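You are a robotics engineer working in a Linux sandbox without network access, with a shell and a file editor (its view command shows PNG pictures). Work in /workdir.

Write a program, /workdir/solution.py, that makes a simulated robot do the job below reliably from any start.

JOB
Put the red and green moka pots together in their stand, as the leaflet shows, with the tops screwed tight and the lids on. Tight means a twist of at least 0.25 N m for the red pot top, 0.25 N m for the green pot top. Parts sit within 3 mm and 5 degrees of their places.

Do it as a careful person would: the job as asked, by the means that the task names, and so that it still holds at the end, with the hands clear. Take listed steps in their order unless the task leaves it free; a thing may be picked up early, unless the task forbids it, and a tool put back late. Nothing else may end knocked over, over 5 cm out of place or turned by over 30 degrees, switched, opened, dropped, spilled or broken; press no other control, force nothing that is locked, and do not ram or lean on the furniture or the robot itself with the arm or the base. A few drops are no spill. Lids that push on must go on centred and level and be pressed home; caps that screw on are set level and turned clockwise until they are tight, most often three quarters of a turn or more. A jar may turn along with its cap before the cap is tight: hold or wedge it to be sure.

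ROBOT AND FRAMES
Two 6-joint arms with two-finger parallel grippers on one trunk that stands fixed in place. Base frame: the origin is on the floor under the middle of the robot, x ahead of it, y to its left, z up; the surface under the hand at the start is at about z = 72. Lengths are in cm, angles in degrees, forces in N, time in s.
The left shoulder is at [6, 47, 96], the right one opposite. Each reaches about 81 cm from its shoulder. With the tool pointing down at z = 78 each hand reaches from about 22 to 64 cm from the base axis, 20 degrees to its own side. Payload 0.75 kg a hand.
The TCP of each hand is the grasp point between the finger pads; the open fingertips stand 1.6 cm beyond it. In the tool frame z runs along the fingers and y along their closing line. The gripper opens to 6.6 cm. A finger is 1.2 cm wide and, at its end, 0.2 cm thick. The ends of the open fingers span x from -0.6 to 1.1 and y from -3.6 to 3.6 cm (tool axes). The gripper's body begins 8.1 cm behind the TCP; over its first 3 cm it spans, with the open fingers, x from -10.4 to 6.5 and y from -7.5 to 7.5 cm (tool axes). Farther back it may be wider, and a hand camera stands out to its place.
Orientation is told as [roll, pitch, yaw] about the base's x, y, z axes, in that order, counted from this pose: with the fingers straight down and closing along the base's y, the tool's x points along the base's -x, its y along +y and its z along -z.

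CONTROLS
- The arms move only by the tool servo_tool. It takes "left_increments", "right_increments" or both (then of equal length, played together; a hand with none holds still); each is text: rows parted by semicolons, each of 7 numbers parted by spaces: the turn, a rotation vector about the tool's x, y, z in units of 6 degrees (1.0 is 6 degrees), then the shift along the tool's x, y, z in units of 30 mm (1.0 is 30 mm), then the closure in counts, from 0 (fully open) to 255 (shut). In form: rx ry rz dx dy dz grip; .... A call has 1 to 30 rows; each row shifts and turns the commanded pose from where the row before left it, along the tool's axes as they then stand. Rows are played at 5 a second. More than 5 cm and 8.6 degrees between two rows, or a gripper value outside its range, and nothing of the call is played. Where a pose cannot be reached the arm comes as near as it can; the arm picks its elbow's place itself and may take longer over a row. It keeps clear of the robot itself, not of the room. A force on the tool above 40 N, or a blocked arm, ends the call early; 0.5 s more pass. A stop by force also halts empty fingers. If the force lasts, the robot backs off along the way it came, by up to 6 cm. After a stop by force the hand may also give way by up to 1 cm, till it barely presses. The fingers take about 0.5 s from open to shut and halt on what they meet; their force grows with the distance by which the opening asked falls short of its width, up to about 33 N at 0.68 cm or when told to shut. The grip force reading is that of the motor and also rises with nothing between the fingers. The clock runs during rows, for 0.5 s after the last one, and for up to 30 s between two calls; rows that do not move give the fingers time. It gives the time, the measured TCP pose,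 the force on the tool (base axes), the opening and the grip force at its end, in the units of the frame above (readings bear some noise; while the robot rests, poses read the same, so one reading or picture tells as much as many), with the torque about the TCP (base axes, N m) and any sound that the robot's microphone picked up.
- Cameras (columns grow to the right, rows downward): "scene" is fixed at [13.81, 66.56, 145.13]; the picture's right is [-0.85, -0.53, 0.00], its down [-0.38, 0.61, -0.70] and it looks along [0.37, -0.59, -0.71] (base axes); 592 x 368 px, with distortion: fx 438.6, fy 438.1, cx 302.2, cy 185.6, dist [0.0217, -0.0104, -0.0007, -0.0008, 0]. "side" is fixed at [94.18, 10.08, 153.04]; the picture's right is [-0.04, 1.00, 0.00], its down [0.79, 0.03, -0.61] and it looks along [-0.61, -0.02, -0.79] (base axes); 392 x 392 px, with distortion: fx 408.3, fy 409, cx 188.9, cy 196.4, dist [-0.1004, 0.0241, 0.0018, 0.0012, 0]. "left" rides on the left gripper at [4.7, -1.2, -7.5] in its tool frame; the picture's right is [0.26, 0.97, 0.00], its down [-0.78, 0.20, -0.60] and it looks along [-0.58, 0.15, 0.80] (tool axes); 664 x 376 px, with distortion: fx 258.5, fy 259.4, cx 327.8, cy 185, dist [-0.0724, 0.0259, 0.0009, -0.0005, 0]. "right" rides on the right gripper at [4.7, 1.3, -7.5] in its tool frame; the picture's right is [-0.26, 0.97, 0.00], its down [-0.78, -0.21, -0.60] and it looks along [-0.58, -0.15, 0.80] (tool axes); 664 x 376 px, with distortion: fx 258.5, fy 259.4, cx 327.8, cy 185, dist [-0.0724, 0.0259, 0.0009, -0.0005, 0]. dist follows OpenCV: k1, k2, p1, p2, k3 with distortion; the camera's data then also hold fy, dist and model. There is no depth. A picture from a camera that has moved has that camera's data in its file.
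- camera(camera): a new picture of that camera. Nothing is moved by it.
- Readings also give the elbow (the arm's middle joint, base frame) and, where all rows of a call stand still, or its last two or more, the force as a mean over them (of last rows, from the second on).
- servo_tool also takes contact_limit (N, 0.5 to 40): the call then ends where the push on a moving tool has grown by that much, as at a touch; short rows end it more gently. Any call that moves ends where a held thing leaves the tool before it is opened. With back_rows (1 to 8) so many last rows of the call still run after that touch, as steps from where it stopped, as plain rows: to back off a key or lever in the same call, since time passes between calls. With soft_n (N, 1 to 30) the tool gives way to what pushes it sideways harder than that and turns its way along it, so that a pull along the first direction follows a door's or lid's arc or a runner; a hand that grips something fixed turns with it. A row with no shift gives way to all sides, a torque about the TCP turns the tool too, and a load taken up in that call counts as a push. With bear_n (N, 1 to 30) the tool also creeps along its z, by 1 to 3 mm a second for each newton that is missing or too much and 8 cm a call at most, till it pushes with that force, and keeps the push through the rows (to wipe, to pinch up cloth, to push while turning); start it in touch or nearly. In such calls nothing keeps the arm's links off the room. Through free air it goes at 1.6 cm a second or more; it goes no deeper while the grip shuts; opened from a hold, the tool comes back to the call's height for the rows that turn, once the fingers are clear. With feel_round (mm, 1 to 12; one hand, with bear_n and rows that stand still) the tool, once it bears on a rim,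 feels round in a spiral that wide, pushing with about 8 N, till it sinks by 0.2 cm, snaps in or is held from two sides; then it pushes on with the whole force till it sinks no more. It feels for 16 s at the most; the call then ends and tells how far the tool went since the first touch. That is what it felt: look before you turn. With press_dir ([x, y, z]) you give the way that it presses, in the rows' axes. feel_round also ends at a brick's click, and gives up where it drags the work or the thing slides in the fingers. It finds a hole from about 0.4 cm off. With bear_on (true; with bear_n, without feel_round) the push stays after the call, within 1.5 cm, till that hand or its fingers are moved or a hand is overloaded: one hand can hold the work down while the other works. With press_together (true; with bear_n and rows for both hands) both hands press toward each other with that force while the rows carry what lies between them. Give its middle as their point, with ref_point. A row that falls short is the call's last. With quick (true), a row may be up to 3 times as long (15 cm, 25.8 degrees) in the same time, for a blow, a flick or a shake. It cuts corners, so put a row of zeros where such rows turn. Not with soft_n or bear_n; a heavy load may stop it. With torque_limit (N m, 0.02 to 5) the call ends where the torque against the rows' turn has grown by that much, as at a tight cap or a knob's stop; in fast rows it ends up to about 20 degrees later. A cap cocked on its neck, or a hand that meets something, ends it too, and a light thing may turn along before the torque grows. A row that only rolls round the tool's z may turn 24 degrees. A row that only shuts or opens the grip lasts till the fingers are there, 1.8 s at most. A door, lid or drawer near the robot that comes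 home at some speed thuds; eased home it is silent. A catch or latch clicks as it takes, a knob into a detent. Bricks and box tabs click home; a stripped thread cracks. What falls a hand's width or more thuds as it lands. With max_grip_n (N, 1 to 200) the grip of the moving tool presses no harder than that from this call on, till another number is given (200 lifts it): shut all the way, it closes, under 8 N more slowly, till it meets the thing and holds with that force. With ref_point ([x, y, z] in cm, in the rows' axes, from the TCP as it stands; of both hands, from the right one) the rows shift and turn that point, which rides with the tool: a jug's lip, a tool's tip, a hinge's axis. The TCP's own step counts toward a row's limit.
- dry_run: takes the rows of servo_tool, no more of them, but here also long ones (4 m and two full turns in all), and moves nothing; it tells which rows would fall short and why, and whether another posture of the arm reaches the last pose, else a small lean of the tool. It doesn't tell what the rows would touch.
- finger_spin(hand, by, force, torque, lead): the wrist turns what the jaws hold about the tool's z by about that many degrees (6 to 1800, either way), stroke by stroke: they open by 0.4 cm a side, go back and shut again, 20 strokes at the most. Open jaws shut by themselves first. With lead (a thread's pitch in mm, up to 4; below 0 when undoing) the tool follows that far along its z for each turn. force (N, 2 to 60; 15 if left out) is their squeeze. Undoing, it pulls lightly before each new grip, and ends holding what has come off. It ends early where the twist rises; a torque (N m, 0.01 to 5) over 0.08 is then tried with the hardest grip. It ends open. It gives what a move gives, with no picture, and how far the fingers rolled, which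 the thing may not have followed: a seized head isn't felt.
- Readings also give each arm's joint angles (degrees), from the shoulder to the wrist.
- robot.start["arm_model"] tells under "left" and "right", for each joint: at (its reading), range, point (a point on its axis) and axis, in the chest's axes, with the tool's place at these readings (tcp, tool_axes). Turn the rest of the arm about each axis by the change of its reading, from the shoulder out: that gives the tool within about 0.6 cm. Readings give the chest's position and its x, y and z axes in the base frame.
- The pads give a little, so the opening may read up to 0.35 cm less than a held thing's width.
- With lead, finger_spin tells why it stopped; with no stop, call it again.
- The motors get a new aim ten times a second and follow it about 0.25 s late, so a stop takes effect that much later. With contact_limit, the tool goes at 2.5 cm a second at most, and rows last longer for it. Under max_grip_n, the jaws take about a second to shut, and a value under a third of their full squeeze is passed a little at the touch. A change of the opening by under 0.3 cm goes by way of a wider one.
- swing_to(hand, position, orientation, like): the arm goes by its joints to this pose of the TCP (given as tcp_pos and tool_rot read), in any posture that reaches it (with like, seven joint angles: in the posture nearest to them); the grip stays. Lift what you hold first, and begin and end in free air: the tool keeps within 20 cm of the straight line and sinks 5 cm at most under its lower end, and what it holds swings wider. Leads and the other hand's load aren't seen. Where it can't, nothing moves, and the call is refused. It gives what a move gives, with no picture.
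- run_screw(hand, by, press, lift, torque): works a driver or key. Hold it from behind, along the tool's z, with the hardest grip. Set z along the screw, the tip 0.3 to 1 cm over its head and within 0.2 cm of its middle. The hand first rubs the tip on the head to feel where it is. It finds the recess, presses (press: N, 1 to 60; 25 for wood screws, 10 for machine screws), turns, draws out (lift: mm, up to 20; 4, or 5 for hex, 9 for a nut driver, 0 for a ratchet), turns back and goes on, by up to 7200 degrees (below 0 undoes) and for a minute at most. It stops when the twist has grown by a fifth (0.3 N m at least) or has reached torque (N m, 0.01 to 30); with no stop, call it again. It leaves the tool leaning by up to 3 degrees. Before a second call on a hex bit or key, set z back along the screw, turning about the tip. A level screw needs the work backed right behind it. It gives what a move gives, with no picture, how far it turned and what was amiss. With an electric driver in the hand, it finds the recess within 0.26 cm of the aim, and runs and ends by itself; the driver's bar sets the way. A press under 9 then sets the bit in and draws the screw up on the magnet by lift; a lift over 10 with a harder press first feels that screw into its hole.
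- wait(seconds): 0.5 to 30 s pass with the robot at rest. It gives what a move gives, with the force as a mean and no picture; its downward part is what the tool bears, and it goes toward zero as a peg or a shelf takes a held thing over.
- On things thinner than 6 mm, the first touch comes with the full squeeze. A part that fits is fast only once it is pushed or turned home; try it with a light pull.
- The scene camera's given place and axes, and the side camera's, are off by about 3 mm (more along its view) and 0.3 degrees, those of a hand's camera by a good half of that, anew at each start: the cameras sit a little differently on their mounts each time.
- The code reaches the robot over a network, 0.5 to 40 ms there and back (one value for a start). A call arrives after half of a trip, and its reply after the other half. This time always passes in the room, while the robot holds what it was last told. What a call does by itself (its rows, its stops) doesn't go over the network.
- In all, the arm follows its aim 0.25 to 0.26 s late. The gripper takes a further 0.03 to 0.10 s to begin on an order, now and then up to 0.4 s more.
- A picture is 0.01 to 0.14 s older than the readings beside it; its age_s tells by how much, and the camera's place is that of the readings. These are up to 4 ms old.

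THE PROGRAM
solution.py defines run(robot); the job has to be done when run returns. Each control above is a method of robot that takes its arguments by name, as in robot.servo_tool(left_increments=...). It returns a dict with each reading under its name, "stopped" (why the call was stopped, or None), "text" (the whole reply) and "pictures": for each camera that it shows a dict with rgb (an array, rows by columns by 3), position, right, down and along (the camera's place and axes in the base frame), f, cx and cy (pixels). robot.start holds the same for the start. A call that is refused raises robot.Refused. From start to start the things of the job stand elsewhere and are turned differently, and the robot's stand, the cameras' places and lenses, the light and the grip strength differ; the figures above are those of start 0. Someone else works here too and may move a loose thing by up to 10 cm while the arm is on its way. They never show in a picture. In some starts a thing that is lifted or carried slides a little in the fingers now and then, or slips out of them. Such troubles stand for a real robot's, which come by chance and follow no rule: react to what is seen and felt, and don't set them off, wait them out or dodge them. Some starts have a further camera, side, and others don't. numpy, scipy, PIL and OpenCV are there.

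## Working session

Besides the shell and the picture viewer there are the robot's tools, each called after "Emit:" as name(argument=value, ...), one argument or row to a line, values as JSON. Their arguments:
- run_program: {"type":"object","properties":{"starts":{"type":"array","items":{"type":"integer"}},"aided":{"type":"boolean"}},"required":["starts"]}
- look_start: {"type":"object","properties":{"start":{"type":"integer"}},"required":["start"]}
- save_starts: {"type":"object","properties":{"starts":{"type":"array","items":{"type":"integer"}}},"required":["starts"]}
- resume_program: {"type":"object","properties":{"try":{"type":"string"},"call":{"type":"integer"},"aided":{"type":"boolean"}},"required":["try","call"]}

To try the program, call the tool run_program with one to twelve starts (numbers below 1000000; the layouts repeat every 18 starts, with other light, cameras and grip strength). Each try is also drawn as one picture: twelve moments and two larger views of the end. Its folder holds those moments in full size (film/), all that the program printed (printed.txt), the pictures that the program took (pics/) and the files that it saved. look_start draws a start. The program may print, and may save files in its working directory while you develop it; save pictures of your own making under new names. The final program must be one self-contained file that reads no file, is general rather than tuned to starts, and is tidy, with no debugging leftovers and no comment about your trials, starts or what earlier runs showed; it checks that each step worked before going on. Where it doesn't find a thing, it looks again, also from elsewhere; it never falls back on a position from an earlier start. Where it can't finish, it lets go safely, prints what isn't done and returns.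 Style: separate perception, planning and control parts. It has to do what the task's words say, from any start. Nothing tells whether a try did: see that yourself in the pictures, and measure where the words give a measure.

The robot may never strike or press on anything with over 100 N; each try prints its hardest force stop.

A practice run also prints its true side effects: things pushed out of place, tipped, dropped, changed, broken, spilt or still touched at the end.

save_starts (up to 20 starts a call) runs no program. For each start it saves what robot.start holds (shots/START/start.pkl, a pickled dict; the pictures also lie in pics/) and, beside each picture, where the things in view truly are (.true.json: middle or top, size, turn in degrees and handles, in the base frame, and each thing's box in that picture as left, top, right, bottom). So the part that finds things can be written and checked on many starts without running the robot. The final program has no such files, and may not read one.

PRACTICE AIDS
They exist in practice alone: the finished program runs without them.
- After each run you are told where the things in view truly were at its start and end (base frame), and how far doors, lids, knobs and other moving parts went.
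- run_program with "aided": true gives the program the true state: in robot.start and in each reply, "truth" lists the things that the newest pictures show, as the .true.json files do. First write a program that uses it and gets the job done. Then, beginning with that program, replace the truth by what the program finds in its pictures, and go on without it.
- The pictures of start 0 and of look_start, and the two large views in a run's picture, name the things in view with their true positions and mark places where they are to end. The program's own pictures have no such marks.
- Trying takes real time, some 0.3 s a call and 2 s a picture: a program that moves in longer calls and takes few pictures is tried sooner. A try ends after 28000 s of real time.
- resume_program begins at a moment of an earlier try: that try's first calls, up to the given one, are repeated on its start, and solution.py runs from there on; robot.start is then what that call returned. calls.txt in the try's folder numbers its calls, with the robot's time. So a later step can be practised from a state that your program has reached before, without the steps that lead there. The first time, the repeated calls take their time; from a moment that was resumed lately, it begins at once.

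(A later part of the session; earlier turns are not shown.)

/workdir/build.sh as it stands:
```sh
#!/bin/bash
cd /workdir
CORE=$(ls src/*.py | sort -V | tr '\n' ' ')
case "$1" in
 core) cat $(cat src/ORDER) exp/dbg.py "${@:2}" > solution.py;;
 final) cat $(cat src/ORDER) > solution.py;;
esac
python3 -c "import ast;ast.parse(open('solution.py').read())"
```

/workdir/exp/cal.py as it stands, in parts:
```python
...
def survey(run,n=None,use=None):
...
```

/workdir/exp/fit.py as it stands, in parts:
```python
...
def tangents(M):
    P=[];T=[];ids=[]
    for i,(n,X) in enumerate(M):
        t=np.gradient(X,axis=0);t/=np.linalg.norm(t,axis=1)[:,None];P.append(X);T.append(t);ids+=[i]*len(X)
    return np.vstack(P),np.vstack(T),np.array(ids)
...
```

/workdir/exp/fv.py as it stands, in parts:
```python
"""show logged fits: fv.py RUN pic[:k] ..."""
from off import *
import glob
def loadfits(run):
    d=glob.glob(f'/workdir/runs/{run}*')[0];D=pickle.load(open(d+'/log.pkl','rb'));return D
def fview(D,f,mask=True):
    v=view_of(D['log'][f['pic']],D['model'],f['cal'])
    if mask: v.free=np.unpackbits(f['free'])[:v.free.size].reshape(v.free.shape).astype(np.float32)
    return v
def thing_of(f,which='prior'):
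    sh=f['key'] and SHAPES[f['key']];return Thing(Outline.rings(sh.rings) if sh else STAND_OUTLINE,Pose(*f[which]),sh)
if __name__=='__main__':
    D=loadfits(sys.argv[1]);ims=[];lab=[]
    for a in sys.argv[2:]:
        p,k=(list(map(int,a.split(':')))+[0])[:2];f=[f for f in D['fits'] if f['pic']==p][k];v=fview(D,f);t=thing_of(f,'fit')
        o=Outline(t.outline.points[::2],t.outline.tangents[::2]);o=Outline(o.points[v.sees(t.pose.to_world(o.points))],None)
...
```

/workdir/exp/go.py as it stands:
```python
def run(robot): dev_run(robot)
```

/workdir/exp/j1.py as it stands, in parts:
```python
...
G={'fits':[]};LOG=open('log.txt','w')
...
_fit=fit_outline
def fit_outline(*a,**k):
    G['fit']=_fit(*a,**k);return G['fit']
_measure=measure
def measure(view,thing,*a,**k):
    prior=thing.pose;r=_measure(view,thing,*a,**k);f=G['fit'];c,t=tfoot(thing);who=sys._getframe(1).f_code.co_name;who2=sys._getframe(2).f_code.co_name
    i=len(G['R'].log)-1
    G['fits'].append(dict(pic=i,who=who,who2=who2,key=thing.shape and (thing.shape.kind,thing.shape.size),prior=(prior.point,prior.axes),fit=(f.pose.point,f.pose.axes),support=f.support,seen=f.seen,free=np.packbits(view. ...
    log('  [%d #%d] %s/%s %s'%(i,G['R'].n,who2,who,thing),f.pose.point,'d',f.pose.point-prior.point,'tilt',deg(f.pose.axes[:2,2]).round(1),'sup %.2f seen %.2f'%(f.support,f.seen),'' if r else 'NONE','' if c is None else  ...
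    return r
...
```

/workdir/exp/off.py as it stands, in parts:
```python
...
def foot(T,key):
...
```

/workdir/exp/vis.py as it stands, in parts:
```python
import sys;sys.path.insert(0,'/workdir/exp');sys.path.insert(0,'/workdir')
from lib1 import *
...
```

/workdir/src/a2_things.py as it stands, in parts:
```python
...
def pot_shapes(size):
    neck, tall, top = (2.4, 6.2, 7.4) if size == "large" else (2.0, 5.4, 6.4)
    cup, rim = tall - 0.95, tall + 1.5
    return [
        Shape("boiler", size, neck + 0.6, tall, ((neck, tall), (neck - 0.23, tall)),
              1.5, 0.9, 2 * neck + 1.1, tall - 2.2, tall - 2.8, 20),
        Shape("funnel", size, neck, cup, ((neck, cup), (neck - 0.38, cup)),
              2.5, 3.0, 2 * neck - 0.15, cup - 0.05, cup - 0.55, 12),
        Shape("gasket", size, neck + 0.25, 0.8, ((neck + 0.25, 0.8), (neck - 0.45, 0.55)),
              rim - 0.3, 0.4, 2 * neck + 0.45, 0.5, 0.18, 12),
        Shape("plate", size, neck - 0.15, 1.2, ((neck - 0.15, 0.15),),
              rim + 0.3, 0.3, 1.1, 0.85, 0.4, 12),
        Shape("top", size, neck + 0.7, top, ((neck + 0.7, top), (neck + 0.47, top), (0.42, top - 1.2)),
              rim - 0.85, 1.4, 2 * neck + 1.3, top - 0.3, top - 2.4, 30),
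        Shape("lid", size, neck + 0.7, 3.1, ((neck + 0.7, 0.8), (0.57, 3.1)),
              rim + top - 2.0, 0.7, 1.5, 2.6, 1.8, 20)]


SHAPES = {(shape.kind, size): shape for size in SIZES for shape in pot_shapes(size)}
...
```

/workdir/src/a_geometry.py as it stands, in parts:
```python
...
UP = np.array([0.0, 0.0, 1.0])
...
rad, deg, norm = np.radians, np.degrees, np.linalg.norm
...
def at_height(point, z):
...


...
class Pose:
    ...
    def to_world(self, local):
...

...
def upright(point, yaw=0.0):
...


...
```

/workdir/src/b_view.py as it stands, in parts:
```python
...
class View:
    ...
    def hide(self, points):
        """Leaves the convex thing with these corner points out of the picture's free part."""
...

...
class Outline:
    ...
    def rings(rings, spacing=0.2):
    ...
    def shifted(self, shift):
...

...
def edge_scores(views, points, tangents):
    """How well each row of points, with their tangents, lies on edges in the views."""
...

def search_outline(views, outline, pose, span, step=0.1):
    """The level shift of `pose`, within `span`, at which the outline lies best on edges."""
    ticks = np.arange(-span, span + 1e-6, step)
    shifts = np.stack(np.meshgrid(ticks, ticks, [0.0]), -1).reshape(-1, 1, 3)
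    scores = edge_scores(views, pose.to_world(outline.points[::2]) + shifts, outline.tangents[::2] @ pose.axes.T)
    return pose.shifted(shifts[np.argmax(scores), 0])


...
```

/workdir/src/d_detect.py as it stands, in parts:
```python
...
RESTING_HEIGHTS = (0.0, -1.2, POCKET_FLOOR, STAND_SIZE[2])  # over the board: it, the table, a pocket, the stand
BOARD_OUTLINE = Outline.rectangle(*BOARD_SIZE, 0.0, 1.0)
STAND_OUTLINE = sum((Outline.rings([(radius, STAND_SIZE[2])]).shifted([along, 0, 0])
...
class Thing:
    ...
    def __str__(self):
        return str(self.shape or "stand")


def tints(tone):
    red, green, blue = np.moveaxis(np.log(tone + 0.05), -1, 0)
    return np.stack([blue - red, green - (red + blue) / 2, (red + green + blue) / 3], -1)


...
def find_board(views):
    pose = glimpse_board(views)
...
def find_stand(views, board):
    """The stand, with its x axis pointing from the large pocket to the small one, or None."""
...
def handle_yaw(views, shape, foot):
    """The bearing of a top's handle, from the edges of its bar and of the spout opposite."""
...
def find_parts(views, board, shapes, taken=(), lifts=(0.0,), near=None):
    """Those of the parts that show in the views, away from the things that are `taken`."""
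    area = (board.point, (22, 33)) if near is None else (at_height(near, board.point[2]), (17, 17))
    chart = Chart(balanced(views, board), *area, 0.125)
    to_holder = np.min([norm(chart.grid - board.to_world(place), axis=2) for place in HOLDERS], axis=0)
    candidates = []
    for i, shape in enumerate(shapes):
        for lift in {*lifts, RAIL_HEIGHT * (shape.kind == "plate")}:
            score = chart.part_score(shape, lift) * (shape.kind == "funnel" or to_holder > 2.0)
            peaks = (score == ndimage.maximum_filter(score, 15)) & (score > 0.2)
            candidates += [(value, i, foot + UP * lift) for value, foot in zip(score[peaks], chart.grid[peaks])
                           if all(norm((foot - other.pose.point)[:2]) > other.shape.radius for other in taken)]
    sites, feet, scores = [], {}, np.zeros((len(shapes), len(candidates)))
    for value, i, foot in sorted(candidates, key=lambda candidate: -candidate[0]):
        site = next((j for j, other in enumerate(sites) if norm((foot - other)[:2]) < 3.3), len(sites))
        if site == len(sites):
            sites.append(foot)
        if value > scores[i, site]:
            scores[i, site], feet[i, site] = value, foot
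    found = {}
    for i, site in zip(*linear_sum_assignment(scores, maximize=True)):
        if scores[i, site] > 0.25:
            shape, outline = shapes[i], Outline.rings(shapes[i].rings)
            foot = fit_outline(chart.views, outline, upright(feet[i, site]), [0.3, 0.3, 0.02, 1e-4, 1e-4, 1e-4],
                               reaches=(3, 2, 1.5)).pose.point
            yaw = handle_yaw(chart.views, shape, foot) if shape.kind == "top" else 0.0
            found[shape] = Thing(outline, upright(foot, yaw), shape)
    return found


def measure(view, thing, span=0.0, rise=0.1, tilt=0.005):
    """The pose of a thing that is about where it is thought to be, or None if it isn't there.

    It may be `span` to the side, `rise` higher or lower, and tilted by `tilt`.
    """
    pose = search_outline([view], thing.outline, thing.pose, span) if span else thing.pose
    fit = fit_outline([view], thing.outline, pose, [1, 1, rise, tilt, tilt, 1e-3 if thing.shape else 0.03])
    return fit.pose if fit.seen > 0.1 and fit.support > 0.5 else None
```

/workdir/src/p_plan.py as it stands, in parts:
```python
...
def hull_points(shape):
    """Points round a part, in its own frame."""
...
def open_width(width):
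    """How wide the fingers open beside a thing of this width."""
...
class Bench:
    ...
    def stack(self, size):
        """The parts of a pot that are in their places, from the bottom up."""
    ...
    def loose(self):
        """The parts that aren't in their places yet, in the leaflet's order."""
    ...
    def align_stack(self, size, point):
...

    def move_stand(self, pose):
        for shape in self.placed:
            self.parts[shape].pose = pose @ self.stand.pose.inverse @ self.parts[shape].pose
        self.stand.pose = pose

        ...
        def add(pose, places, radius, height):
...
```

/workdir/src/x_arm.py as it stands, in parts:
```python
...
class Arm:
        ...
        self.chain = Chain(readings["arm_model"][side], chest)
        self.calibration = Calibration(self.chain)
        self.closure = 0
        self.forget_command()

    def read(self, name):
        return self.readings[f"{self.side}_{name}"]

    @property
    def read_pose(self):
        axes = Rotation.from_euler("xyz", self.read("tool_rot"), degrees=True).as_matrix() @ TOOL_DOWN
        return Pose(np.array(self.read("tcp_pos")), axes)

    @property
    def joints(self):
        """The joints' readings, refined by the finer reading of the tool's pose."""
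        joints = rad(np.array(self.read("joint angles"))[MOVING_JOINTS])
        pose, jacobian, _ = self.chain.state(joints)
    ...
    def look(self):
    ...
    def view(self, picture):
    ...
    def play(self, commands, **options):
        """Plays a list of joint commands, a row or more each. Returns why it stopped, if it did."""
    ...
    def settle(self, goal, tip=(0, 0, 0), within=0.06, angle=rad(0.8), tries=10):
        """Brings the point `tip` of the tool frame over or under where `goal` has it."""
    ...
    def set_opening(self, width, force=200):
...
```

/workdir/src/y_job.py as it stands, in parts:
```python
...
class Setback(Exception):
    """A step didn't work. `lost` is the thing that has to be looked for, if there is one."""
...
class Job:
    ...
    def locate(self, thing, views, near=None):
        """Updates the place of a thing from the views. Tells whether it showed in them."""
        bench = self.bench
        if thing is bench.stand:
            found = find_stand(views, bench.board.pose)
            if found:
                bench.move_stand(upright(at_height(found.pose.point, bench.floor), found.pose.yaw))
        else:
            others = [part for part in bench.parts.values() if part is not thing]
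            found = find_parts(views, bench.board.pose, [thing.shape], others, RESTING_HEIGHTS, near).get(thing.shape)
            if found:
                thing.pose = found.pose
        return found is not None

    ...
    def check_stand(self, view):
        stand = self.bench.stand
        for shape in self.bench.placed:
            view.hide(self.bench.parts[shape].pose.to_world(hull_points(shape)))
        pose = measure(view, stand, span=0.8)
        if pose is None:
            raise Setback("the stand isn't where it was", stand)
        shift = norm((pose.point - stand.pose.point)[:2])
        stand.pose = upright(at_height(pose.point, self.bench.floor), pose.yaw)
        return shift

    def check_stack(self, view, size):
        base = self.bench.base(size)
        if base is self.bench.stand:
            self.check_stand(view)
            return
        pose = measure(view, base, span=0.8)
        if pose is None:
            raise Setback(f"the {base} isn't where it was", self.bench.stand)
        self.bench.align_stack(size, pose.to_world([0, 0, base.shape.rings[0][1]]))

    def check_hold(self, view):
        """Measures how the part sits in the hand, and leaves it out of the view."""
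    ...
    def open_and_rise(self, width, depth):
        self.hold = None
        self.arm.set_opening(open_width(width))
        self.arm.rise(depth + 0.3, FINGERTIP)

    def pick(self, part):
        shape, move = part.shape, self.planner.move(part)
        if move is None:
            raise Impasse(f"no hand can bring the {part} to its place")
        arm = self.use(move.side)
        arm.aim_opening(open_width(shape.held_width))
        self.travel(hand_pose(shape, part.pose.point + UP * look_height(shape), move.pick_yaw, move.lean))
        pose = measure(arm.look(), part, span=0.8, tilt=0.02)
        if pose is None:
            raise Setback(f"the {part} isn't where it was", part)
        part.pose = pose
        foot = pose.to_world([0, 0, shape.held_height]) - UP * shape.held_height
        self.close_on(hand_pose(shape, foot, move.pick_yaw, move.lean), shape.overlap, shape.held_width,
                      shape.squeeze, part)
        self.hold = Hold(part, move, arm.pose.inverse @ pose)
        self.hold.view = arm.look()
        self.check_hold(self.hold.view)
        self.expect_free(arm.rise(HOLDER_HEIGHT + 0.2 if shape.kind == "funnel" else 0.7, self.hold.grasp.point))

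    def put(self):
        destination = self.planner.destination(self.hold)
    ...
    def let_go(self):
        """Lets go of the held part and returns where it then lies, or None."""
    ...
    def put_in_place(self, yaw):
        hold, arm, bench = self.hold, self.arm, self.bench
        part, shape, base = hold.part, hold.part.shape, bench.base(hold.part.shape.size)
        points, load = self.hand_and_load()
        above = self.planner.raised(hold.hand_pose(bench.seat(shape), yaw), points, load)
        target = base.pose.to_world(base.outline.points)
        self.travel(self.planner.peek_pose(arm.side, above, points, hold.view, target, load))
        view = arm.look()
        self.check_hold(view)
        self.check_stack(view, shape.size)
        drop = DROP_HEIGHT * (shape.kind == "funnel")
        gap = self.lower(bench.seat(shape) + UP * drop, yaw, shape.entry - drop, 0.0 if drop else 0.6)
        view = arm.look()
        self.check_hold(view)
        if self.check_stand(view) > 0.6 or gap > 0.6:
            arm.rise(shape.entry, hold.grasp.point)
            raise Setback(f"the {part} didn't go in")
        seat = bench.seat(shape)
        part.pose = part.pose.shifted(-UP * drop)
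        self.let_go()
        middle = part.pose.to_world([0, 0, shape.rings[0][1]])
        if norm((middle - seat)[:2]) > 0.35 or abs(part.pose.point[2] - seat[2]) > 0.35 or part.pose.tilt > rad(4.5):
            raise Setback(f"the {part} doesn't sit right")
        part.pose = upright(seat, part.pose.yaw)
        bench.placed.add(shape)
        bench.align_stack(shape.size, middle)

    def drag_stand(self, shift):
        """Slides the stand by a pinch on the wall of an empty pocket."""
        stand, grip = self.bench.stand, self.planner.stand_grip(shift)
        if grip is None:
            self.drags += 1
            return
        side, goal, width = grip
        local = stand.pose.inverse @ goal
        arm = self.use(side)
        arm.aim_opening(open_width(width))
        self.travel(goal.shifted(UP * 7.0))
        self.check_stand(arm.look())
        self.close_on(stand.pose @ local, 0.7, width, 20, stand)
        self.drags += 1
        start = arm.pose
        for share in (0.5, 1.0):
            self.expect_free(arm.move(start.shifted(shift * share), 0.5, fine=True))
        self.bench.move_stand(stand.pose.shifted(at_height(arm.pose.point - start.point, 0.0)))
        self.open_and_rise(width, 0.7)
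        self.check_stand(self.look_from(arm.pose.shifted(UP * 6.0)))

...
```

View /workdir/v/m.png

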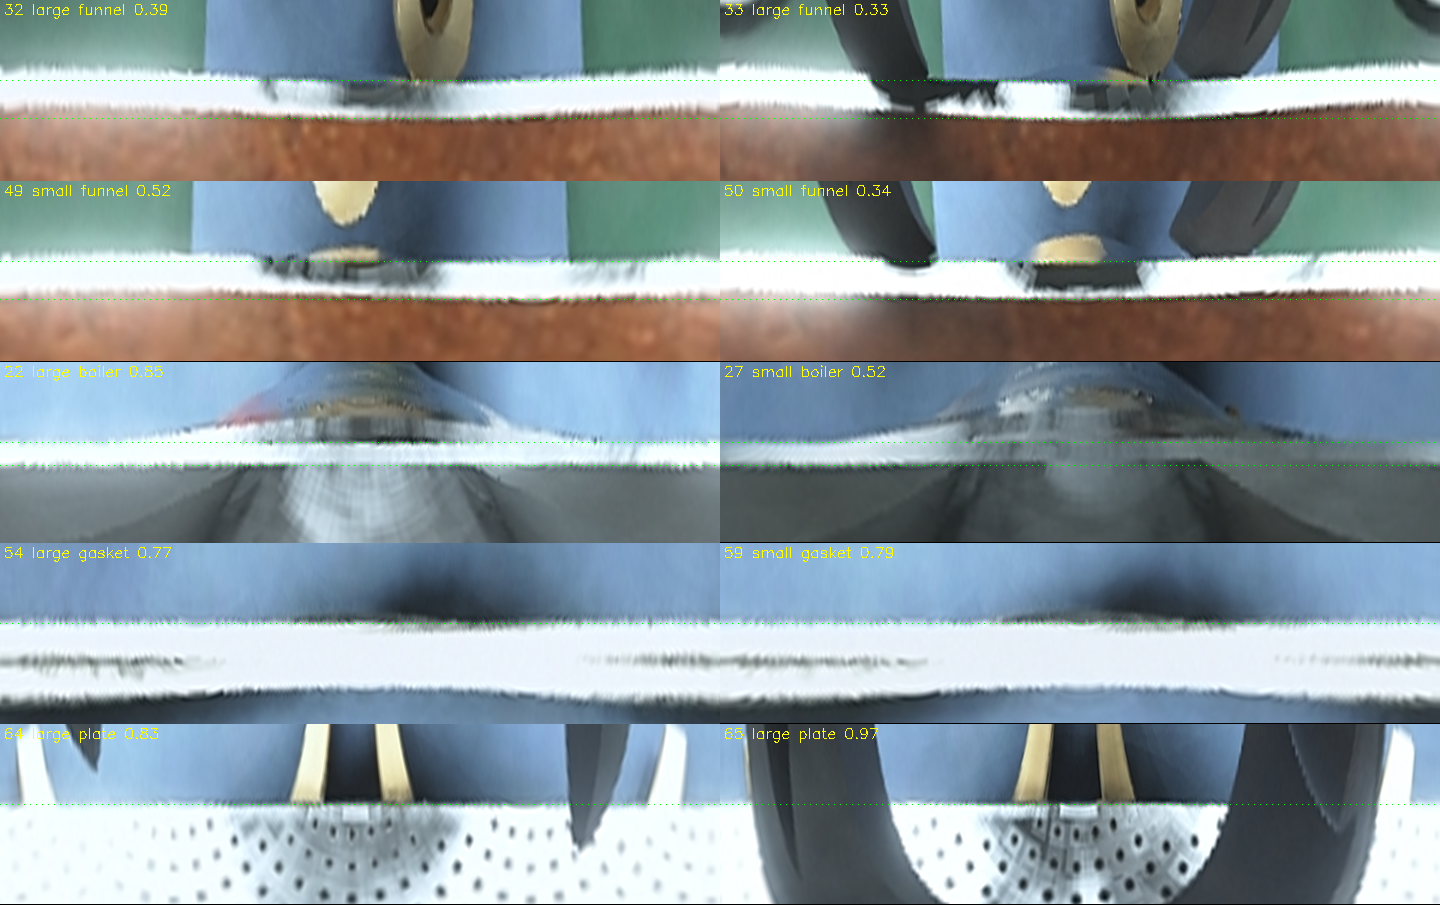

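```bash
cd /workdir; cat > /tmp/sub.py <<'E'
import os
os.chdir('/workdir')
def sub(f,a,b,n=1):
    s=open(f).read(); assert s.count(a)>=1,(f,a); open(f,'w').write(s.replace(a,b) if n==0 else s.replace(a,b,n))
def between(f,a,b,new):
    s=open(f).read(); i=s.index(a); j=s.index(b,i) if b else len(s); open(f,'w').write(s[:i]+new+s[j:])
E
cp /tmp/sub.py exp/sub.py; python3 - <<'E'
import sys;sys.path.insert(0,'/workdir/exp')
from sub import *
f='src/a2_things.py'
sub(f,"tall - 0.95, tall + 1.5","tall - 0.92, tall + 1.5")
sub(f,"((neck, tall), (neck - 0.23, tall))","((neck + 0.02, tall), (neck - 0.22, tall))")
sub(f,"((neck, cup), (neck - 0.38, cup))","((neck + 0.035, cup), (neck - 0.36, cup))")
sub(f,"((neck + 0.25, 0.8), (neck - 0.45, 0.55))","((neck + 0.27, 0.78), (neck - 0.44, 0.55))")
sub(f,"((neck + 0.7, top), (neck + 0.47, top)","((neck + 0.71, top), (neck + 0.47, top)")
between('src/b_view.py','def search_outline','def fit_outline','''def search_outline(view, outline, pose, span, step=0.07):
    """The few level shifts of `pose`, within `span`, at which the outline lies best on edges."""
    ticks = np.arange(-span, span + 1e-6, step)
    shifts = np.stack(np.meshgrid(ticks, ticks, [0.0]), -1).reshape(-1, 1, 3)
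    scores = edge_scores([view], pose.to_world(outline.points[::2]) + shifts, outline.tangents[::2] @ pose.axes.T)
    peaks = scores * (scores == ndimage.maximum_filter(scores.reshape(len(ticks), -1), 3).ravel())
    return [pose.shifted(shift) for shift in shifts[np.argsort(-peaks)[:3], 0]]


''')
between('src/d_detect.py','def measure(',None,'''def measure(view, thing, span=0.8, rise=0.1, tilt=0.005):
    """The pose of a thing that is about where it is thought to be, or None if it isn't there.

    It may be `span` to the side, `rise` higher or lower, and tilted by `tilt`.
    """
    spread = [1, 1, rise, tilt, tilt, 1e-3 if thing.shape else 0.03]
    fits = [fit_outline([view], thing.outline, pose, spread, reaches=(3, 2.5, 2, 1.5, 1.5))
            for pose in [thing.pose, *search_outline(view, thing.outline, thing.pose, span)]]
    fit = max(fits, key=lambda fit: fit.support - 0.1 * norm(fit.pose.point - thing.pose.point))
    return fit.pose if fit.seen > 0.1 and fit.support > LEAST_SUPPORT else None


''')
sub('src/d_detect.py','BOARD_OUTLINE = ','LEAST_SUPPORT = 0.42  # share of an outline that must lie on edges\nBOARD_OUTLINE = ')
# dev hook picks the best fit
sub('exp/j1.py',"""    G['fit']=_fit(*a,**k);return G['fit']""","""    G.setdefault('all',[]).append(_fit(*a,**k));return G['all'][-1]""")
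sub('exp/j1.py',"prior=thing.pose;r=_measure(view,thing,*a,**k);f=G['fit'];","prior=thing.pose;G['all']=[];r=_measure(view,thing,*a,**k);f=next((x for x in G['all'] if x.pose is r),None) or max(G['all'],key=lambda x:x.support);")
sub('exp/j1.py',"G['fits'].append(dict(","G['fits'].append(dict(kw=k,")
E
cat > exp/refit.py <<'E'
"""re-run measure on logged fits"""
from fv import *
import off
_f=off.fit_outline;AL=[]
def ff(*a,**k): AL.append(_f(*a,**k));return AL[-1]
off.fit_outline=ff
KW={'check_hold':dict(span=.6,rise=.3,tilt=.03),'pick':dict(tilt=.02),'let_go':dict(rise=.3,tilt=.05)}
for run in sys.argv[1:]:
    D=loadfits(run)
    for f in D['fits']:
        v=fview(D,f);t=thing_of(f);AL.clear();r=off.measure(v,t,**(f.get('kw') or KW.get(f['who'],{})));b=next((x for x in AL if x.pose is r),None) or max(AL,key=lambda x:x.support)
        T=D['log'][f['pic']]['truth'];c=foot(T,f['key']) if f['key'] else at_height(T['pot stand']['centre'],73.2)
        print(f['pic'],'%-12s %-14s'%(f['who'],t),'off',b.pose.point-c,'tilt %.1f'%deg(b.pose.tilt),'sup %.2f was %.2f'%(b.support,f['support']),np.array([x.support for x in AL]))
E
cd exp; export OMP_NUM_THREADS=1 OPENBLAS_NUM_THREADS=1; time python3 refit.py 020_start16 | grep -v stand
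```

```text
22 pick         large boiler   off [-0.48 -0.1   0.09] tilt 0.5 sup 0.78 was 0.85 [0.78 0.78 0.46 0.28]
23 check_hold   large boiler   off [-0.3  -0.06  0.11] tilt 0.7 sup 0.76 was 0.75 [0.62 0.76 0.45 0.45]
24 check_hold   large boiler   off [-0.42  0.01  0.21] tilt 1.2 sup 0.76 was 0.83 [0.76 0.76 0.41 0.39]
25 check_hold   large boiler   off [-0.39 -0.15  0.18] tilt 0.3 sup 0.74 was 0.83 [0.74 0.74 0.43 0.35]
26 let_go       large boiler   off [-0.58 -0.02  0.21] tilt 1.6 sup 0.72 was 0.73 [0.72 0.72 0.49 0.29]
27 pick         small boiler   off [-0.42 -0.17  0.18] tilt 0.4 sup 0.69 was 0.73 [0.26 0.69 0.4  0.25]
28 check_hold   small boiler   off [-0.39 -0.07  0.22] tilt 0.8 sup 0.58 was 0.63 [0.58 0.58 0.3  0.32]
29 check_hold   small boiler   off [-0.43 -0.    0.21] tilt 0.5 sup 0.61 was 0.72 [0.59 0.61 0.3  0.33]
30 check_hold   small boiler   off [-0.44 -0.04  0.26] tilt 0.3 sup 0.65 was 0.77 [0.64 0.65 0.32 0.41]
31 let_go       small boiler   off [-0.58 -0.05  0.24] tilt 1.8 sup 0.76 was 0.74 [0.76 0.75 0.63 0.34]
32 pick         large funnel   off [-0.31 -0.08  0.21] tilt 0.4 sup 0.88 was 0.91 [0.88 0.86 0.31 0.27]
33 check_hold   large funnel   off [-0.29 -0.14  0.24] tilt 0.2 sup 0.78 was 0.78 [0.78 0.76 0.31 0.33]
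34 check_hold   large funnel   off [-0.34 -0.08  0.22] tilt 0.7 sup 0.69 was 0.75 [0.69 0.68 0.29 0.36]
34 check_stack  large boiler   off [-0.4  -0.05  0.16] tilt 0.0 sup 0.71 was 0.49 [0.7  0.54 0.71 0.53]
38 check_hold   large funnel   off [-0.43 -0.06  0.29] tilt 0.9 sup 0.69 was 0.71 [0.69 0.69 0.36 0.27]
38 check_stack  large boiler   off [-0.41 -0.03  0.15] tilt 0.0 sup 0.63 was 0.47 [0.62 0.47 0.43 0.63]
42 check_hold   large funnel   off [-0.35 -0.03  0.2 ] tilt 1.0 sup 0.69 was 0.68 [0.69 0.68 0.32 0.3 ]
42 check_stack  large boiler   off [-0.42 -0.04  0.14] tilt 0.0 sup 0.70 was 0.49 [0.7  0.47 0.7  0.43]
46 check_hold   large funnel   off [-0.38  0.    0.26] tilt 1.3 sup 0.71 was 0.72 [0.71 0.7  0.54 0.34]
46 check_stack  large boiler   off [-0.43 -0.02  0.15] tilt 0.0 sup 0.76 was 0.54 [0.74 0.55 0.76 0.76]
47 check_hold   large funnel   off [-0.47 -0.08  0.32] tilt 2.6 sup 0.84 was 0.85 [0.82 0.46 0.84 0.27]
48 let_go       large funnel   off [-0.55 -0.01  0.23] tilt 1.5 sup 0.72 was 0.76 [0.72 0.71 0.36 0.28]
49 pick         small funnel   off [-0.29 -0.02  0.17] tilt 0.1 sup 0.88 was 0.85 [0.88 0.85 0.27 0.32]
50 check_hold   small funnel   off [-0.29  0.02  0.23] tilt 0.8 sup 0.80 was 0.79 [0.78 0.8  0.27 0.35]
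51 check_hold   small funnel   off [-0.48 -0.05  0.31] tilt 0.8 sup 0.72 was 0.84 [0.72 0.72 0.29 0.31]
51 check_stack  small boiler   off [-0.41 -0.07  0.19] tilt 0.0 sup 0.83 was 0.85 [0.79 0.83 0.4  0.3 ]
52 check_hold   small funnel   off [-0.53 -0.06  0.3 ] tilt 0.5 sup 0.80 was 0.75 [0.8  0.64 0.4  0.39]
53 let_go       small funnel   off [-0.37 -0.09  0.23] tilt 1.0 sup 0.75 was 0.81 [0.39 0.75 0.46 0.29]
54 pick         large gasket   off [-0.39 -0.16  0.14] tilt 0.0 sup 0.90 was 0.89 [0.9  0.88 0.33 0.28]
55 check_hold   large gasket   off [-0.39 -0.18  0.16] tilt 0.2 sup 0.75 was 0.89 [0.75 0.75 0.31 0.31]
56 check_hold   large gasket   off [-0.41 -0.03  0.24] tilt 1.2 sup 0.64 was 0.70 [0.64 0.64 0.24 0.22]
56 check_stack  large funnel   off [-0.4  -0.03  0.15] tilt 0.0 sup 0.78 was 0.79 [0.77 0.78 0.36 0.35]
57 check_hold   large gasket   off [-0.42 -0.03  0.22] tilt 1.7 sup 0.71 was 0.69 [0.7  0.71 0.37 0.33]
58 let_go       large gasket   off [-0.4  -0.03  0.25] tilt 0.6 sup 0.75 was 0.74 [0.75 0.74 0.29 0.33]
59 pick         small gasket   off [-0.34 -0.13  0.13] tilt 0.1 sup 0.92 was 0.86 [0.92 0.91 0.27 0.4 ]
60 check_hold   small gasket   off [-0.41 -0.1   0.13] tilt 0.4 sup 0.78 was 0.84 [0.78 0.77 0.4  0.35]
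61 check_hold   small gasket   off [-0.38 -0.1   0.26] tilt 1.1 sup 0.76 was 0.84 [0.75 0.76 0.29 0.29]
61 check_stack  small funnel   off [-0.29 -0.1   0.16] tilt 0.0 sup 0.70 was 0.70 [0.67 0.7  0.41 0.39]
62 check_hold   small gasket   off [-0.37 -0.06  0.19] tilt 1.0 sup 0.63 was 0.63 [0.63 0.57 0.26 0.28]
63 let_go       small gasket   off [-0.42 -0.04  0.2 ] tilt 0.3 sup 0.76 was 0.75 [0.76 0.75 0.26 0.27]
64 pick         large plate    off [-0.32 -0.06  0.09] tilt 0.2 sup 0.89 was 0.91 [0.89 0.89 0.27 0.31]
65 check_hold   large plate    off [-0.32 -0.1   0.13] tilt 0.7 sup 0.97 was 1.00 [0.97 0.97 0.52 0.38]
66 check_hold   large plate    off [-0.42 -0.13  0.18] tilt 0.4 sup 0.95 was 0.81 [0.83 0.69 0.95 0.42]
66 check_stack  large gasket   off [-0.37 -0.06  0.18] tilt 0.0 sup 0.72 was 0.72 [0.72 0.72 0.28 0.31]
67 check_hold   large plate    off [-0.37 -0.11  0.21] tilt 0.5 sup 0.69 was 0.30 [0.69 0.62 0.6  0.25]
93 pick         large plate    off [-9.09 26.22 -6.37] tilt 0.0 sup 0.21 was 0.22 [0.19 0.21 0.17 0.17]
97 pick         large plate    off [-4.72 27.46 -7.18] tilt 0.1 sup 0.23 was 0.21 [0.22 0.19 0.15 0.23]
123 pick         large plate    off [-9.7  26.65 -6.39] tilt 0.1 sup 0.21 was 0.16 [0.18 0.18 0.16 0.21]
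127 pick         large plate    off [-6.57 33.86 -5.47] tilt 0.1 sup 0.22 was 0.19 [0.22 0.2  0.21 0.18]
131 pick         large plate    off [ 9.72 49.92 -9.06] tilt 0.1 sup 0.32 was 0.31 [0.24 0.24 0.29 0.32]
157 pick         large plate    off [-9.05 26.23 -6.38] tilt 0.0 sup 0.26 was 0.25 [0.26 0.23 0.26 0.16]
real	0m5.076s
user	0m4.668s
sys	0m0.443s
```

```bash
cd /workdir; python3 - <<'E'
import sys;sys.path.insert(0,'/workdir/exp')
from sub import *
f='src/y_job.py'
sub(f,'''        self.hold = None
        self.arm.set_opening(open_width(width))
''','''        self.hold = None
        self.arm.relax()
        self.arm.set_opening(open_width(width))
''')
sub('src/x_arm.py','''    @property
    def roll_room''','''    def relax(self):
        """Stops pressing on whatever the hand touches."""
        return self.play([self.joints])

    @property
    def roll_room''')
sub(f,'''        view = arm.look()
        self.check_hold(view)
        if self.check_stand(view) > 0.6 or gap > 0.6:
''','''        view = arm.look()
        part.pose = view.tool @ hold.grasp
        view.hide(part.pose.to_world(hull_points(shape)))
        if self.check_stand(view) > 0.6 or gap > 0.6:
''')
between(f,'''        seat = bench.seat(shape)
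        part.pose = part.pose.shifted''','    def drag_stand','''        part.pose = part.pose.shifted(-UP * drop)
        self.let_go()
        if not bench.settle(part):
            raise Setback(f"the {part} doesn't sit right")

''')
sub('src/p_plan.py','''    def move_stand(self''','''    def settle(self, part):
        """Counts a part as placed if it sits right on its seat. Tells whether it does."""
        shape, seat = part.shape, self.seat(part.shape)
        if norm((part.middle - seat)[:2]) > 0.35 or abs(part.pose.point[2] - seat[2]) > 0.35 or part.pose.tilt > rad(4.5):
            return False
        middle, part.pose = part.middle, upright(seat, part.pose.yaw)
        self.placed.add(shape)
        self.align_stack(shape.size, middle)
        return True

    def move_stand(self''')
sub('src/d_detect.py','''        return str(self.shape or "stand")
''','''        return str(self.shape or "stand")

    @property
    def middle(self):
        """The middle of a part's upper rim."""
        return self.pose.to_world([0.0, 0.0, self.shape.rings[0][1]])
''')
sub(f,'''        part.pose = pose
        foot =''','''        part.pose = pose
        if self.bench.settle(part):
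            return
        foot =''')
sub(f,'''            if found:
                thing.pose = found.pose
        return found is not None
''','''            seated = Thing(thing.outline, upright(bench.seat(thing.shape), thing.pose.yaw), thing.shape)
            found = found or (seated if thing is bench.loose()[0] and shows(views, seated) else None)
            if found:
                thing.pose = found.pose
        return found is not None
''')
sub('src/d_detect.py','''def measure(view''','''def shows(views, thing):
    """Whether a thing's outline lies on edges in the views."""
    return fit_outline(views, thing.outline, thing.pose, [0.2, 0.2, 0.1, 0.01, 0.01, 1e-3], (2, 1.5)).support > LEAST_SUPPORT


def measure(view''')
sub('src/d_detect.py','''            foot = fit_outline(chart.views, outline, upright(feet[i, site]), [0.3, 0.3, 0.02, 1e-4, 1e-4, 1e-4],
                               reaches=(3, 2, 1.5)).pose.point
            yaw = handle_yaw(chart.views, shape, foot) if shape.kind == "top" else 0.0
            found[shape] = Thing(outline, upright(foot, yaw), shape)
''','''            fit = fit_outline(chart.views, outline, upright(feet[i, site]), [0.3, 0.3, 0.02, 1e-4, 1e-4, 1e-4],
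                              reaches=(3, 2, 1.5))
            if fit.support > 0.35:
                yaw = handle_yaw(chart.views, shape, fit.pose.point) if shape.kind == "top" else 0.0
                found[shape] = Thing(outline, upright(fit.pose.point, yaw), shape)
''')
sub(f,"measure(view, stand, span=0.8)","measure(view, stand)")
sub(f,"measure(view, base, span=0.8)","measure(view, base)")
sub(f,"span=0.8, ","",0)
E
cat > exp/sup.py <<'E'
from cal import *
import off
_f=off.fit_outline;AL=[]
def ff(*a,**k): AL.append(_f(*a,**k));return AL[-1]
off.fit_outline=ff
for run in sys.argv[1:]:
    views,cals,info,T=survey(run);B=find_board(views);S=find_stand(views,B.pose);B.pose.point[2]=S.pose.point[2];AL.clear()
    F=find_parts(views,B.pose,list(SHAPES.values()));print(run,len(F),np.array([x.support for x in AL]))
E
cd exp; export OMP_NUM_THREADS=1 OPENBLAS_NUM_THREADS=1; (python3 sup.py 019_start{9,10,11,12,13} & python3 sup.py 019_start{14,15,16,17,21}; wait); cd ..; ./build.sh core exp/j1.py exp/go.py
```

```text
019_start14 12 [0.63 0.92 0.83 0.84 0.68 0.8  0.71 0.81 0.76 0.78 0.79 0.89]
019_start15 12 [0.42 0.83 0.86 0.82 0.67 0.67 0.55 0.87 0.82 0.75 0.74 0.82]
019_start16 12 [0.6  0.89 0.86 0.78 0.66 0.77 0.65 0.92 0.79 0.78 0.66 0.78]
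019_start17 12 [0.62 0.81 0.77 0.73 0.62 0.7  0.66 0.7  0.75 0.8  0.79 0.73]
019_start21 12 [0.42 0.85 0.86 0.76 0.82 0.73 0.66 0.82 0.83 0.71 0.74 0.83]
019_start9 12 [0.45 0.8  0.62 0.81 0.81 0.83 0.55 0.82 0.68 0.85 0.69 0.77]
019_start10 12 [0.5  0.88 0.79 0.88 0.73 0.6  0.42 0.89 0.72 0.78 0.67 0.68]
019_start11 12 [0.56 0.78 0.77 0.77 0.8  0.7  0.55 0.91 0.82 0.76 0.67 0.82]
019_start12 12 [0.63 0.88 0.93 0.8  0.73 0.74 0.54 0.84 0.71 0.73 0.8  0.85]
019_start13 12 [0.48 0.84 0.83 0.83 0.74 0.7  0.55 0.74 0.77 0.76 0.7  0.86]
```

```bash
cd /workdir; sed -i 's/if fit.support > 0.35:/if fit.support > 0.32:/' src/d_detect.py; ./build.sh core exp/j1.py exp/go.py; cd exp; python3 plan.py 0 4 6
```

```text
0 drag[-3.5  0. ]l1.4 screw ['l48', 'l56'] bo:L0 L6 fu:L0 R12 ga:L0 L3 pl:L0 R21(5) to:L0 R18 li:L0 R18 6s
4 screw ['l45', 'l54'] bo:L0 R15 fu:L12 L0 ga:L0 L0 pl:L0 R18(5) to:L0 L15 li:L0 L9 7s
6 drag[-3.5  0. ]l1.4 screw ['l47', 'l57'] bo:L0 L3 fu:L30(5) L15 ga:L0 L3 pl:L0 R15(4) to:L0 R12 li:L0 R15 3s
```

Emit:
run_program(
  starts=[34,0],
  aided=true,
)

```text
start 34: the program ran to its end; ended at 920 s after 804 calls; force stops 0; side effects: none; picture: runs/021_start34/film.png
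truly, at the start (base frame, cm): pot stand middle [40.2, 23.0, 74.4], turned -90.0 degrees; large boiler middle [28.6, 36.6, 76.3], turned -90.0 degrees; large filled funnel middle [53.8, 20.1, 75.9], turned 148.0 degrees; large gasket middle [29.8, 19.0, 73.6], turned -122.0 degrees; large filter plate middle [51.1, 37.0, 74.5], turned -90.0 degrees; red pot lid middle [28.4, 48.2, 74.7], turned 149.0 degrees; small boiler middle [30.2, 10.3, 75.9], turned -32.0 degrees; small filled funnel middle [54.1, 27.1, 75.5], turned -178.0 degrees; small gasket middle [28.6, 27.4, 73.6], turned -90.0 degrees; small filter plate middle [51.3, 9.0, 74.5], turned -90.0 degrees; green pot lid middle [29.8, -1.1, 74.7], turned -18.0 degrees; red pot top middle [41.5, 45.5, 76.9], turned 125.0 degrees; green pot top middle [42.7, 5.1, 76.4], turned 106.0 degrees; walnut divider middle [32.7, -17.5, 73.0], turned -90.0 degrees; moka parts board middle [39.7, 23.0, 73.4], turned -90.0 degrees; walnut divider middle [50.0, -17.5, 73.0], turned -90.0 degrees
truly, at the end (base frame, cm): pot stand middle [40.6, 22.9, 74.4], turned -91.0 degrees; large boiler middle [40.8, 29.0, 77.8], turned 133.0 degrees; large filled funnel middle [48.8, 24.5, 75.9], turned 89.0 degrees; large gasket middle [40.8, 29.0, 80.9], turned 115.0 degrees; large filter plate middle [40.9, 28.9, 81.7], turned 119.0 degrees; red pot lid middle [28.5, 48.2, 74.7], turned 149.0 degrees; small boiler middle [40.7, 16.9, 77.4], turned -17.0 degrees; small filled funnel middle [40.7, 16.9, 78.0], turned 162.0 degrees; small gasket middle [40.7, 17.0, 80.2], turned -93.0 degrees; small filter plate middle [40.8, 16.9, 81.0], turned -91.0 degrees; green pot lid middle [29.9, -1.1, 74.7], turned -18.0 degrees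; red pot top middle [39.7, 27.8, 83.2], turned 48.0 degrees; green pot top middle [42.7, 5.1, 76.4], turned 106.0 degrees; yellow bar cloth middle [30.3, 60.5, 74.1]; red napkin middle [46.1, 59.3, 73.6]; moka parts board middle [39.7, 23.0, 73.4], turned -90.0 degrees
Setback: the large funnel isn't where it was
Setback: the large top isn't tight yet
Setback: the large top isn't tight yet
Setback: the large top isn't tight yet
Setback: the large top isn't tight yet
Setback: the large top isn't tight yet
Setback: the fingers met something on their way to the large top
Setback: the fingers met something on their way to the large top
Not finished: the fingers met something on their way to the large top
calls 804 pics 120 t 920.1 real 1025

start 0: the program ran to its end; ended at 868 s after 848 calls; force stops 0; side effects: none; picture: runs/021_start0/film.png
truly, at the start (base frame, cm): pot stand middle [44.9, 9.1, 74.4], turned -90.0 degrees; large boiler middle [33.3, 22.7, 76.3], turned -90.0 degrees; large filled funnel middle [57.7, 32.9, 75.9], turned -165.0 degrees; large gasket middle [33.4, 4.5, 73.6], turned -90.0 degrees; large filter plate middle [55.8, 23.1, 74.5], turned -90.0 degrees; red pot lid middle [31.0, 32.5, 74.7], turned -89.0 degrees; small boiler middle [36.0, -4.4, 75.9], turned -176.0 degrees; small filled funnel middle [55.4, -13.8, 75.5], turned 5.0 degrees; small gasket middle [33.3, 13.5, 73.6], turned -90.0 degrees; small filter plate middle [55.9, -4.9, 74.5], turned -90.0 degrees; green pot lid middle [35.3, -14.2, 74.7], turned 121.0 degrees; red pot top middle [45.8, 30.1, 76.9], turned -180.0 degrees; green pot top middle [46.1, -11.9, 76.4], turned -180.0 degrees; moka parts board middle [44.4, 9.1, 73.4], turned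 -90.0 degrees; walnut divider middle [37.7, -32.5, 73.0], turned -90.0 degrees; walnut divider middle [55.0, -32.5, 73.0], turned -90.0 degrees
truly, at the end (base frame, cm): pot stand middle [42.1, 9.1, 74.4], turned -91.0 degrees; large boiler middle [42.3, 15.1, 77.8], turned 169.0 degrees; large filled funnel middle [42.3, 15.1, 78.3], turned 66.0 degrees; large gasket middle [42.3, 15.2, 81.0], turned 124.0 degrees; large filter plate middle [42.4, 15.1, 81.8], turned 147.0 degrees; red pot lid middle [31.1, 32.5, 74.7], turned -89.0 degrees; small boiler middle [42.0, 3.0, 77.4], turned -146.0 degrees; small filled funnel middle [42.0, 3.0, 78.0], turned 34.0 degrees; small gasket middle [42.0, 3.0, 80.2], turned -132.0 degrees; small filter plate middle [42.0, 3.0, 81.0], turned -75.0 degrees; green pot lid middle [35.3, -14.2, 74.7], turned 120.0 degrees; red pot top middle [43.8, 15.4, 83.3], turned -170.0 degrees; green pot top middle [46.1, -11.9, 76.4], turned -180.0 degrees; yellow bar cloth middle [35.3, 45.5, 74.1]; walnut divider middle [37.7, -32.5, 73.0], turned -90.0 degrees; red napkin middle [51.1, 44.3, 73.6]
Setback: the large top isn't tight yet
Setback: the large top isn't tight yet
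Setback: the large top isn't tight yet
Setback: the large top isn't tight yet
Setback: the large top isn't tight yet
Setback: the fingers met something on their way to the large top
Setback: the fingers met something on their way to the large top
Not finished: the fingers met something on their way to the large top
calls 848 pics 78 t 867.8 real 1018
```

```bash
cd /workdir; f=runs/021_start34/log.txt; grep -n "large funnel\|SETBACK" $f | cut -c1-190 | head -20; awk '/pick large top/{p=1} p' $f | grep -v "settle\|grasp" | cut -c1-220 | head -50
```

```text
40:pick large funnel left lean 0 yaw -30->-28 cost 0.0 spot None
41:  [32 #172] step/pick large funnel [53.49 19.92 73.25] d [ 0.02  0.02 -0.  ] tilt [-0. -0.] sup 0.03 seen 1.00 NONE | true [48.8 24.5 73.2] off [ 4.69 -4.58  0.05] t180 y89.0
42:!! SETBACK the large funnel isn't where it was | lost large funnel
44:pick large funnel left lean 0 yaw -28->-28 cost 0.0 spot None
45:  [80 #270] step/pick large funnel [39.85 28.91 75.61] d [-0.01  0.02 -0.1 ] tilt [ 0.7 -0.1] sup 0.49 seen 1.00  | true [48.8 24.5 73.2] off [-8.95  4.41  2.41] t180 y89.0
77:  [88 #332] put_in_place/check_stack large funnel [39.9  28.92 75.6 ] d [-0.01  0.02 -0.11] tilt [0.1 0. ] sup 0.64 seen 1.00  | true [48.8 24.5 73.2] off [-8.9   4.42  2.4 ] t180 y89.0
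183:!! SETBACK the large top isn't tight yet | lost None
193:!! SETBACK the large top isn't tight yet | lost None
203:!! SETBACK the large top isn't tight yet | lost None
213:!! SETBACK the large top isn't tight yet | lost None
223:!! SETBACK the large top isn't tight yet | lost None
229:!! SETBACK the fingers met something on their way to the large top | lost None
pick large top left lean 0 yaw -51->-28 cost 0.3 spot None
  [106 #488] step/pick large top [40.25 46.66 73.28] d [0.03 0.   0.01] tilt [0.  0.1] sup 0.76 seen 1.00  | true [40.6 46.8 73.2] off [-0.33 -0.15  0.08] t0 y125.0
  sink left -0.05 10 [ 0.05 -0.03] p [40.24 46.66 79.83] F [1.3, 0.1, 4.2] M [-0.03, 0.23, 0.02] w 6.61 0.1
  grip (0.0, 30) p [40.25 46.68 79.8 ] F [3.7, -0.4, 11.3] M [-0.01, 0.33, 0.01] w 6.07 24.5 
  [107 #503] check_hold/check_hold large top [40.27 46.75 73.33] d [0.02 0.1  0.05] tilt [-0.3 -0.5] sup 0.67 seen 0.69  | true [40.6 46.8 73.2] off [-0.31 -0.06  0.13] t0 y125.0
  rise 4 [-0.31  0.    0.73] 
== step at call 507 t 599 real 658
  [108 #509] check_hold/check_hold large top [42.9  35.08 84.09] d [ 0.11  0.   -0.03] tilt [-0.6 -0.1] sup 0.68 seen 0.69  | true [43.3 35.2 84. ] off [-0.35 -0.09  0.09] t0 y147.0
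  [108 #509] put_in_place/check_stack large plate [39.94 28.95 81.23] d [0.04 0.02 0.01] tilt [-0.  0.] sup 0.72 seen 0.97  | true [40.4 29.  81.1] off [-0.46 -0.05  0.13] t0 y-106.0
  sink left 0.67 14 [-0.06 -0.01] p [40.   28.93 86.63] F [1.8, -0.9, 10.5] M [0.27, 0.18, 0.04] w 6.05 24.5
  [109 #528] put_in_place/check_stand stand [39.87 22.86 73.22] d [-0.02  0.08  0.01] tilt [0. 0.] sup 0.84 seen 0.23  | true [40.2 22.9 73.2] off [-0.33 -0.04  0.02] t0 y-90.0
  grip (6.6,) p [40.14 29.   86.63] F [-4.1, 2.0, 1.6] M [0.0, 0.04, -0.01] w 6.61 0.1 
  rise 8 [0.01 0.04 2.98] 
  [110 #540] put_in_place/let_go large top [39.83 28.86 80.14] d [-0.17 -0.09  0.  ] tilt [0.1 0.5] sup 0.75 seen 1.00  | true [40.2 29.  80. ] off [-0.35 -0.13  0.14] t0 y146.0
== step at call 540 t 628 real 699
  [111 #542] turn_top/grip_top large top [39.82 28.84 80.12] d [-0.02 -0.08  0.06] tilt [ 0.2 -0. ] sup 0.78 seen 1.00  | true [40.2 29.  80. ] off [-0.35 -0.15  0.12] t0 y146.0
  sink left 0.05 13 [0.02 0.03] p [39.81 28.82 86.77] F [0.4, -1.2, 3.8] M [0.17, 0.18, -0.02] w 6.61 0.0
  grip (0.0, 200) p [39.81 28.84 86.76] F [2.8, -0.1, 7.8] M [-0.07, 0.22, 0.01] w 6.02 25.1 
  roll 329 did 329 {'bear_n': 8, 'torque_limit': 0.12} # 560 p [39.91 28.72 86.32] F [-0.7, 0.3, 11.3] M [0.16, 0.27, 0.1] w 5.97 24.9 tilt 0.7 
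  grip (6.6,) p [39.84 28.76 85.93] F [1.0, -0.9, 4.0] M [0.01, -0.06, 0.0] w 6.6 0.0 
  rise 10 [ 0.01 -0.    3.17] 
  [112 #575] turn_top/grip_top large top [39.77 28.78 79.9 ] d [-0.08 -0.06 -0.22] tilt [ 0.6 -0.3] sup 0.76 seen 0.97  | true [40.2 28.9 79.8] off [-0.44 -0.1   0.1 ] t0 y177.0
  sink left -0.09 7 [-0.01 -0.04] p [39.86 28.77 86.41] F [2.5, -0.3, 4.2] M [0.09, 0.23, 0.01] w 6.6 0.0
  grip (0.0, 200) p [39.86 28.75 86.39] F [-1.9, 1.4, 4.7] M [0.03, -0.16, 0.04] w 6.11 25.1 
  roll 213 did 212 {'bear_n': 8, 'torque_limit': 0.12} # 587 p [40.03 28.71 86.12] F [-3.6, 2.6, 10.0] M [-0.17, -0.25, 0.05] w 6.11 24.9 tilt 0.6 
  grip (6.6,) p [39.9  28.76 85.67] F [2.7, -1.7, 4.8] M [0.11, 0.25, 0.06] w 6.62 0.1 
  rise 10 [ 0.07 -0.02  3.19] 
  [113 #602] turn_top/grip_top large top [39.94 28.7  79.67] d [ 0.1  -0.04 -0.23] tilt [0.4 0.1] sup 0.74 seen 1.00  | true [40.4 28.9 79.6] off [-0.47 -0.18  0.07] t0 y-35.0
  sink left 0.08 8 [0.08 0.02] p [39.92 28.7  86.35] F [2.8, -1.3, 4.0] M [0.11, 0.23, -0.01] w 6.62 0.1
  grip (0.0, 200) p [39.93 28.7  86.32] F [-1.0, 2.1, 6.5] M [-0.15, 0.11, -0.04] w 6.0 24.6 
  roll 329 did 154 {'bear_n': 8, 'torque_limit': 0.12} # 615 p [40.05 28.61 86.15] F [-3.3, 0.0, -0.4] M [-0.2, -0.2, -0.06] w 6.01 24.9 tilt 0.4 stopped in row 15 (left hand): the torque grew by the amount asked; the co
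  roll 60 did 31 {'pause': 10, 'bear_n': 20, 'torque_limit': 0.5} # 616 p [41.02 27.67 83.36] F [0.2, -0.2, 5.3] M [-0.01, 0.13, -0.14] w 5.66 21.7 tilt 3.9 stopped in row 23 (left hand): the torque grew by the amount as
  grip (6.6,) p [41.04 27.69 83.4 ] F [0.8, -0.3, 0.2] M [0.06, 0.02, -0.07] w 6.59 0.1 
  rise 13 [-0.   -0.04  5.82] 
!! SETBACK the large top isn't tight yet | lost None
== step at call 631 t 747 real 847
  [114 #634] turn_top/grip_top large top [40.   28.77 79.57] d [-0.    0.06 -0.1 ] tilt [0.1 0.2] sup 0.70 seen 1.00  | true [40.4 29.  79.5] off [-0.39 -0.25  0.07] t0 y161.0
  sink left 0.05 10 [0.05 0.04] p [39.96 28.77 86.22] F [2.4, -0.5, 5.3] M [0.11, 0.3, 0.01] w 6.59 0.1
  grip (0.0, 200) p [40.   28.77 86.18] F [1.1, -0.1, 8.3] M [-0.19, 0.1, 0.02] w 6.13 25.3 
  roll 332 did 22 {'bear_n': 8, 'torque_limit': 0.12} # 648 p [40.03 28.78 86.09] F [-2.2, 0.0, -0.4] M [-0.04, -0.12, -0.2] w 6.1 25.0 tilt 0.4 stopped in row 3 (left hand): the torque grew by the amount asked; the comm
  roll 60 did 24 {'pause': 10, 'bear_n': 20, 'torque_limit': 0.5} # 649 p [40.2  27.41 83.06] F [-0.3, -0.5, 4.1] M [0.01, -0.07, -0.11] w 5.41 23.1 tilt 2.7 stopped in row 21 (left hand): the torque grew by the amount a
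  grip (6.6,) p [40.21 27.42 83.07] F [-0.6, 1.0, -0.5] M [0.03, -0.1, -0.05] w 6.59 0.1 
  rise 14 [-0.05 -0.01  6.26] 
!! SETBACK the large top isn't tight yet | lost None
== step at call 665 t 785 real 885
  [115 #667] turn_top/grip_top large top [40.08 28.99 79.56] d [ 0.08  0.19 -0.01] tilt [ 0.2 -0.1] sup 0.68 seen 1.00  | true [40.5 29.1 79.5] off [-0.41 -0.15  0.06] t0 y129.0
  sink left -0.05 9 [0.02 0.04] p [40.09 28.94 86.11] F [-0.1, -0.5, 3.0] M [0.16, 0.24, -0.02] w 6.59 0.0
  grip (0.0, 200) p [40.1  28.95 86.09] F [-3.1, 0.6, 4.4] M [-0.19, -0.1, 0.01] w 6.02 25.4 
  roll 309 did 23 {'bear_n': 8, 'torque_limit': 0.12} # 681 p [40.21 28.82 86.02] F [0.1, 1.4, 1.2] M [-0.05, -0.03, -0.11] w 6.01 24.7 tilt 0.5 stopped in row 3 (left hand): the torque grew by the amount asked; the comm
  roll 60 did 20 {'pause': 10, 'bear_n': 20, 'torque_limit': 0.5} # 682 p [40.03 27.78 83.39] F [-0.2, -0.8, 4.2] M [0.03, -0.1, -0.04] w 5.54 24.5 tilt 1.9 stopped in row 19 (left hand): the torque grew by the amount as
```

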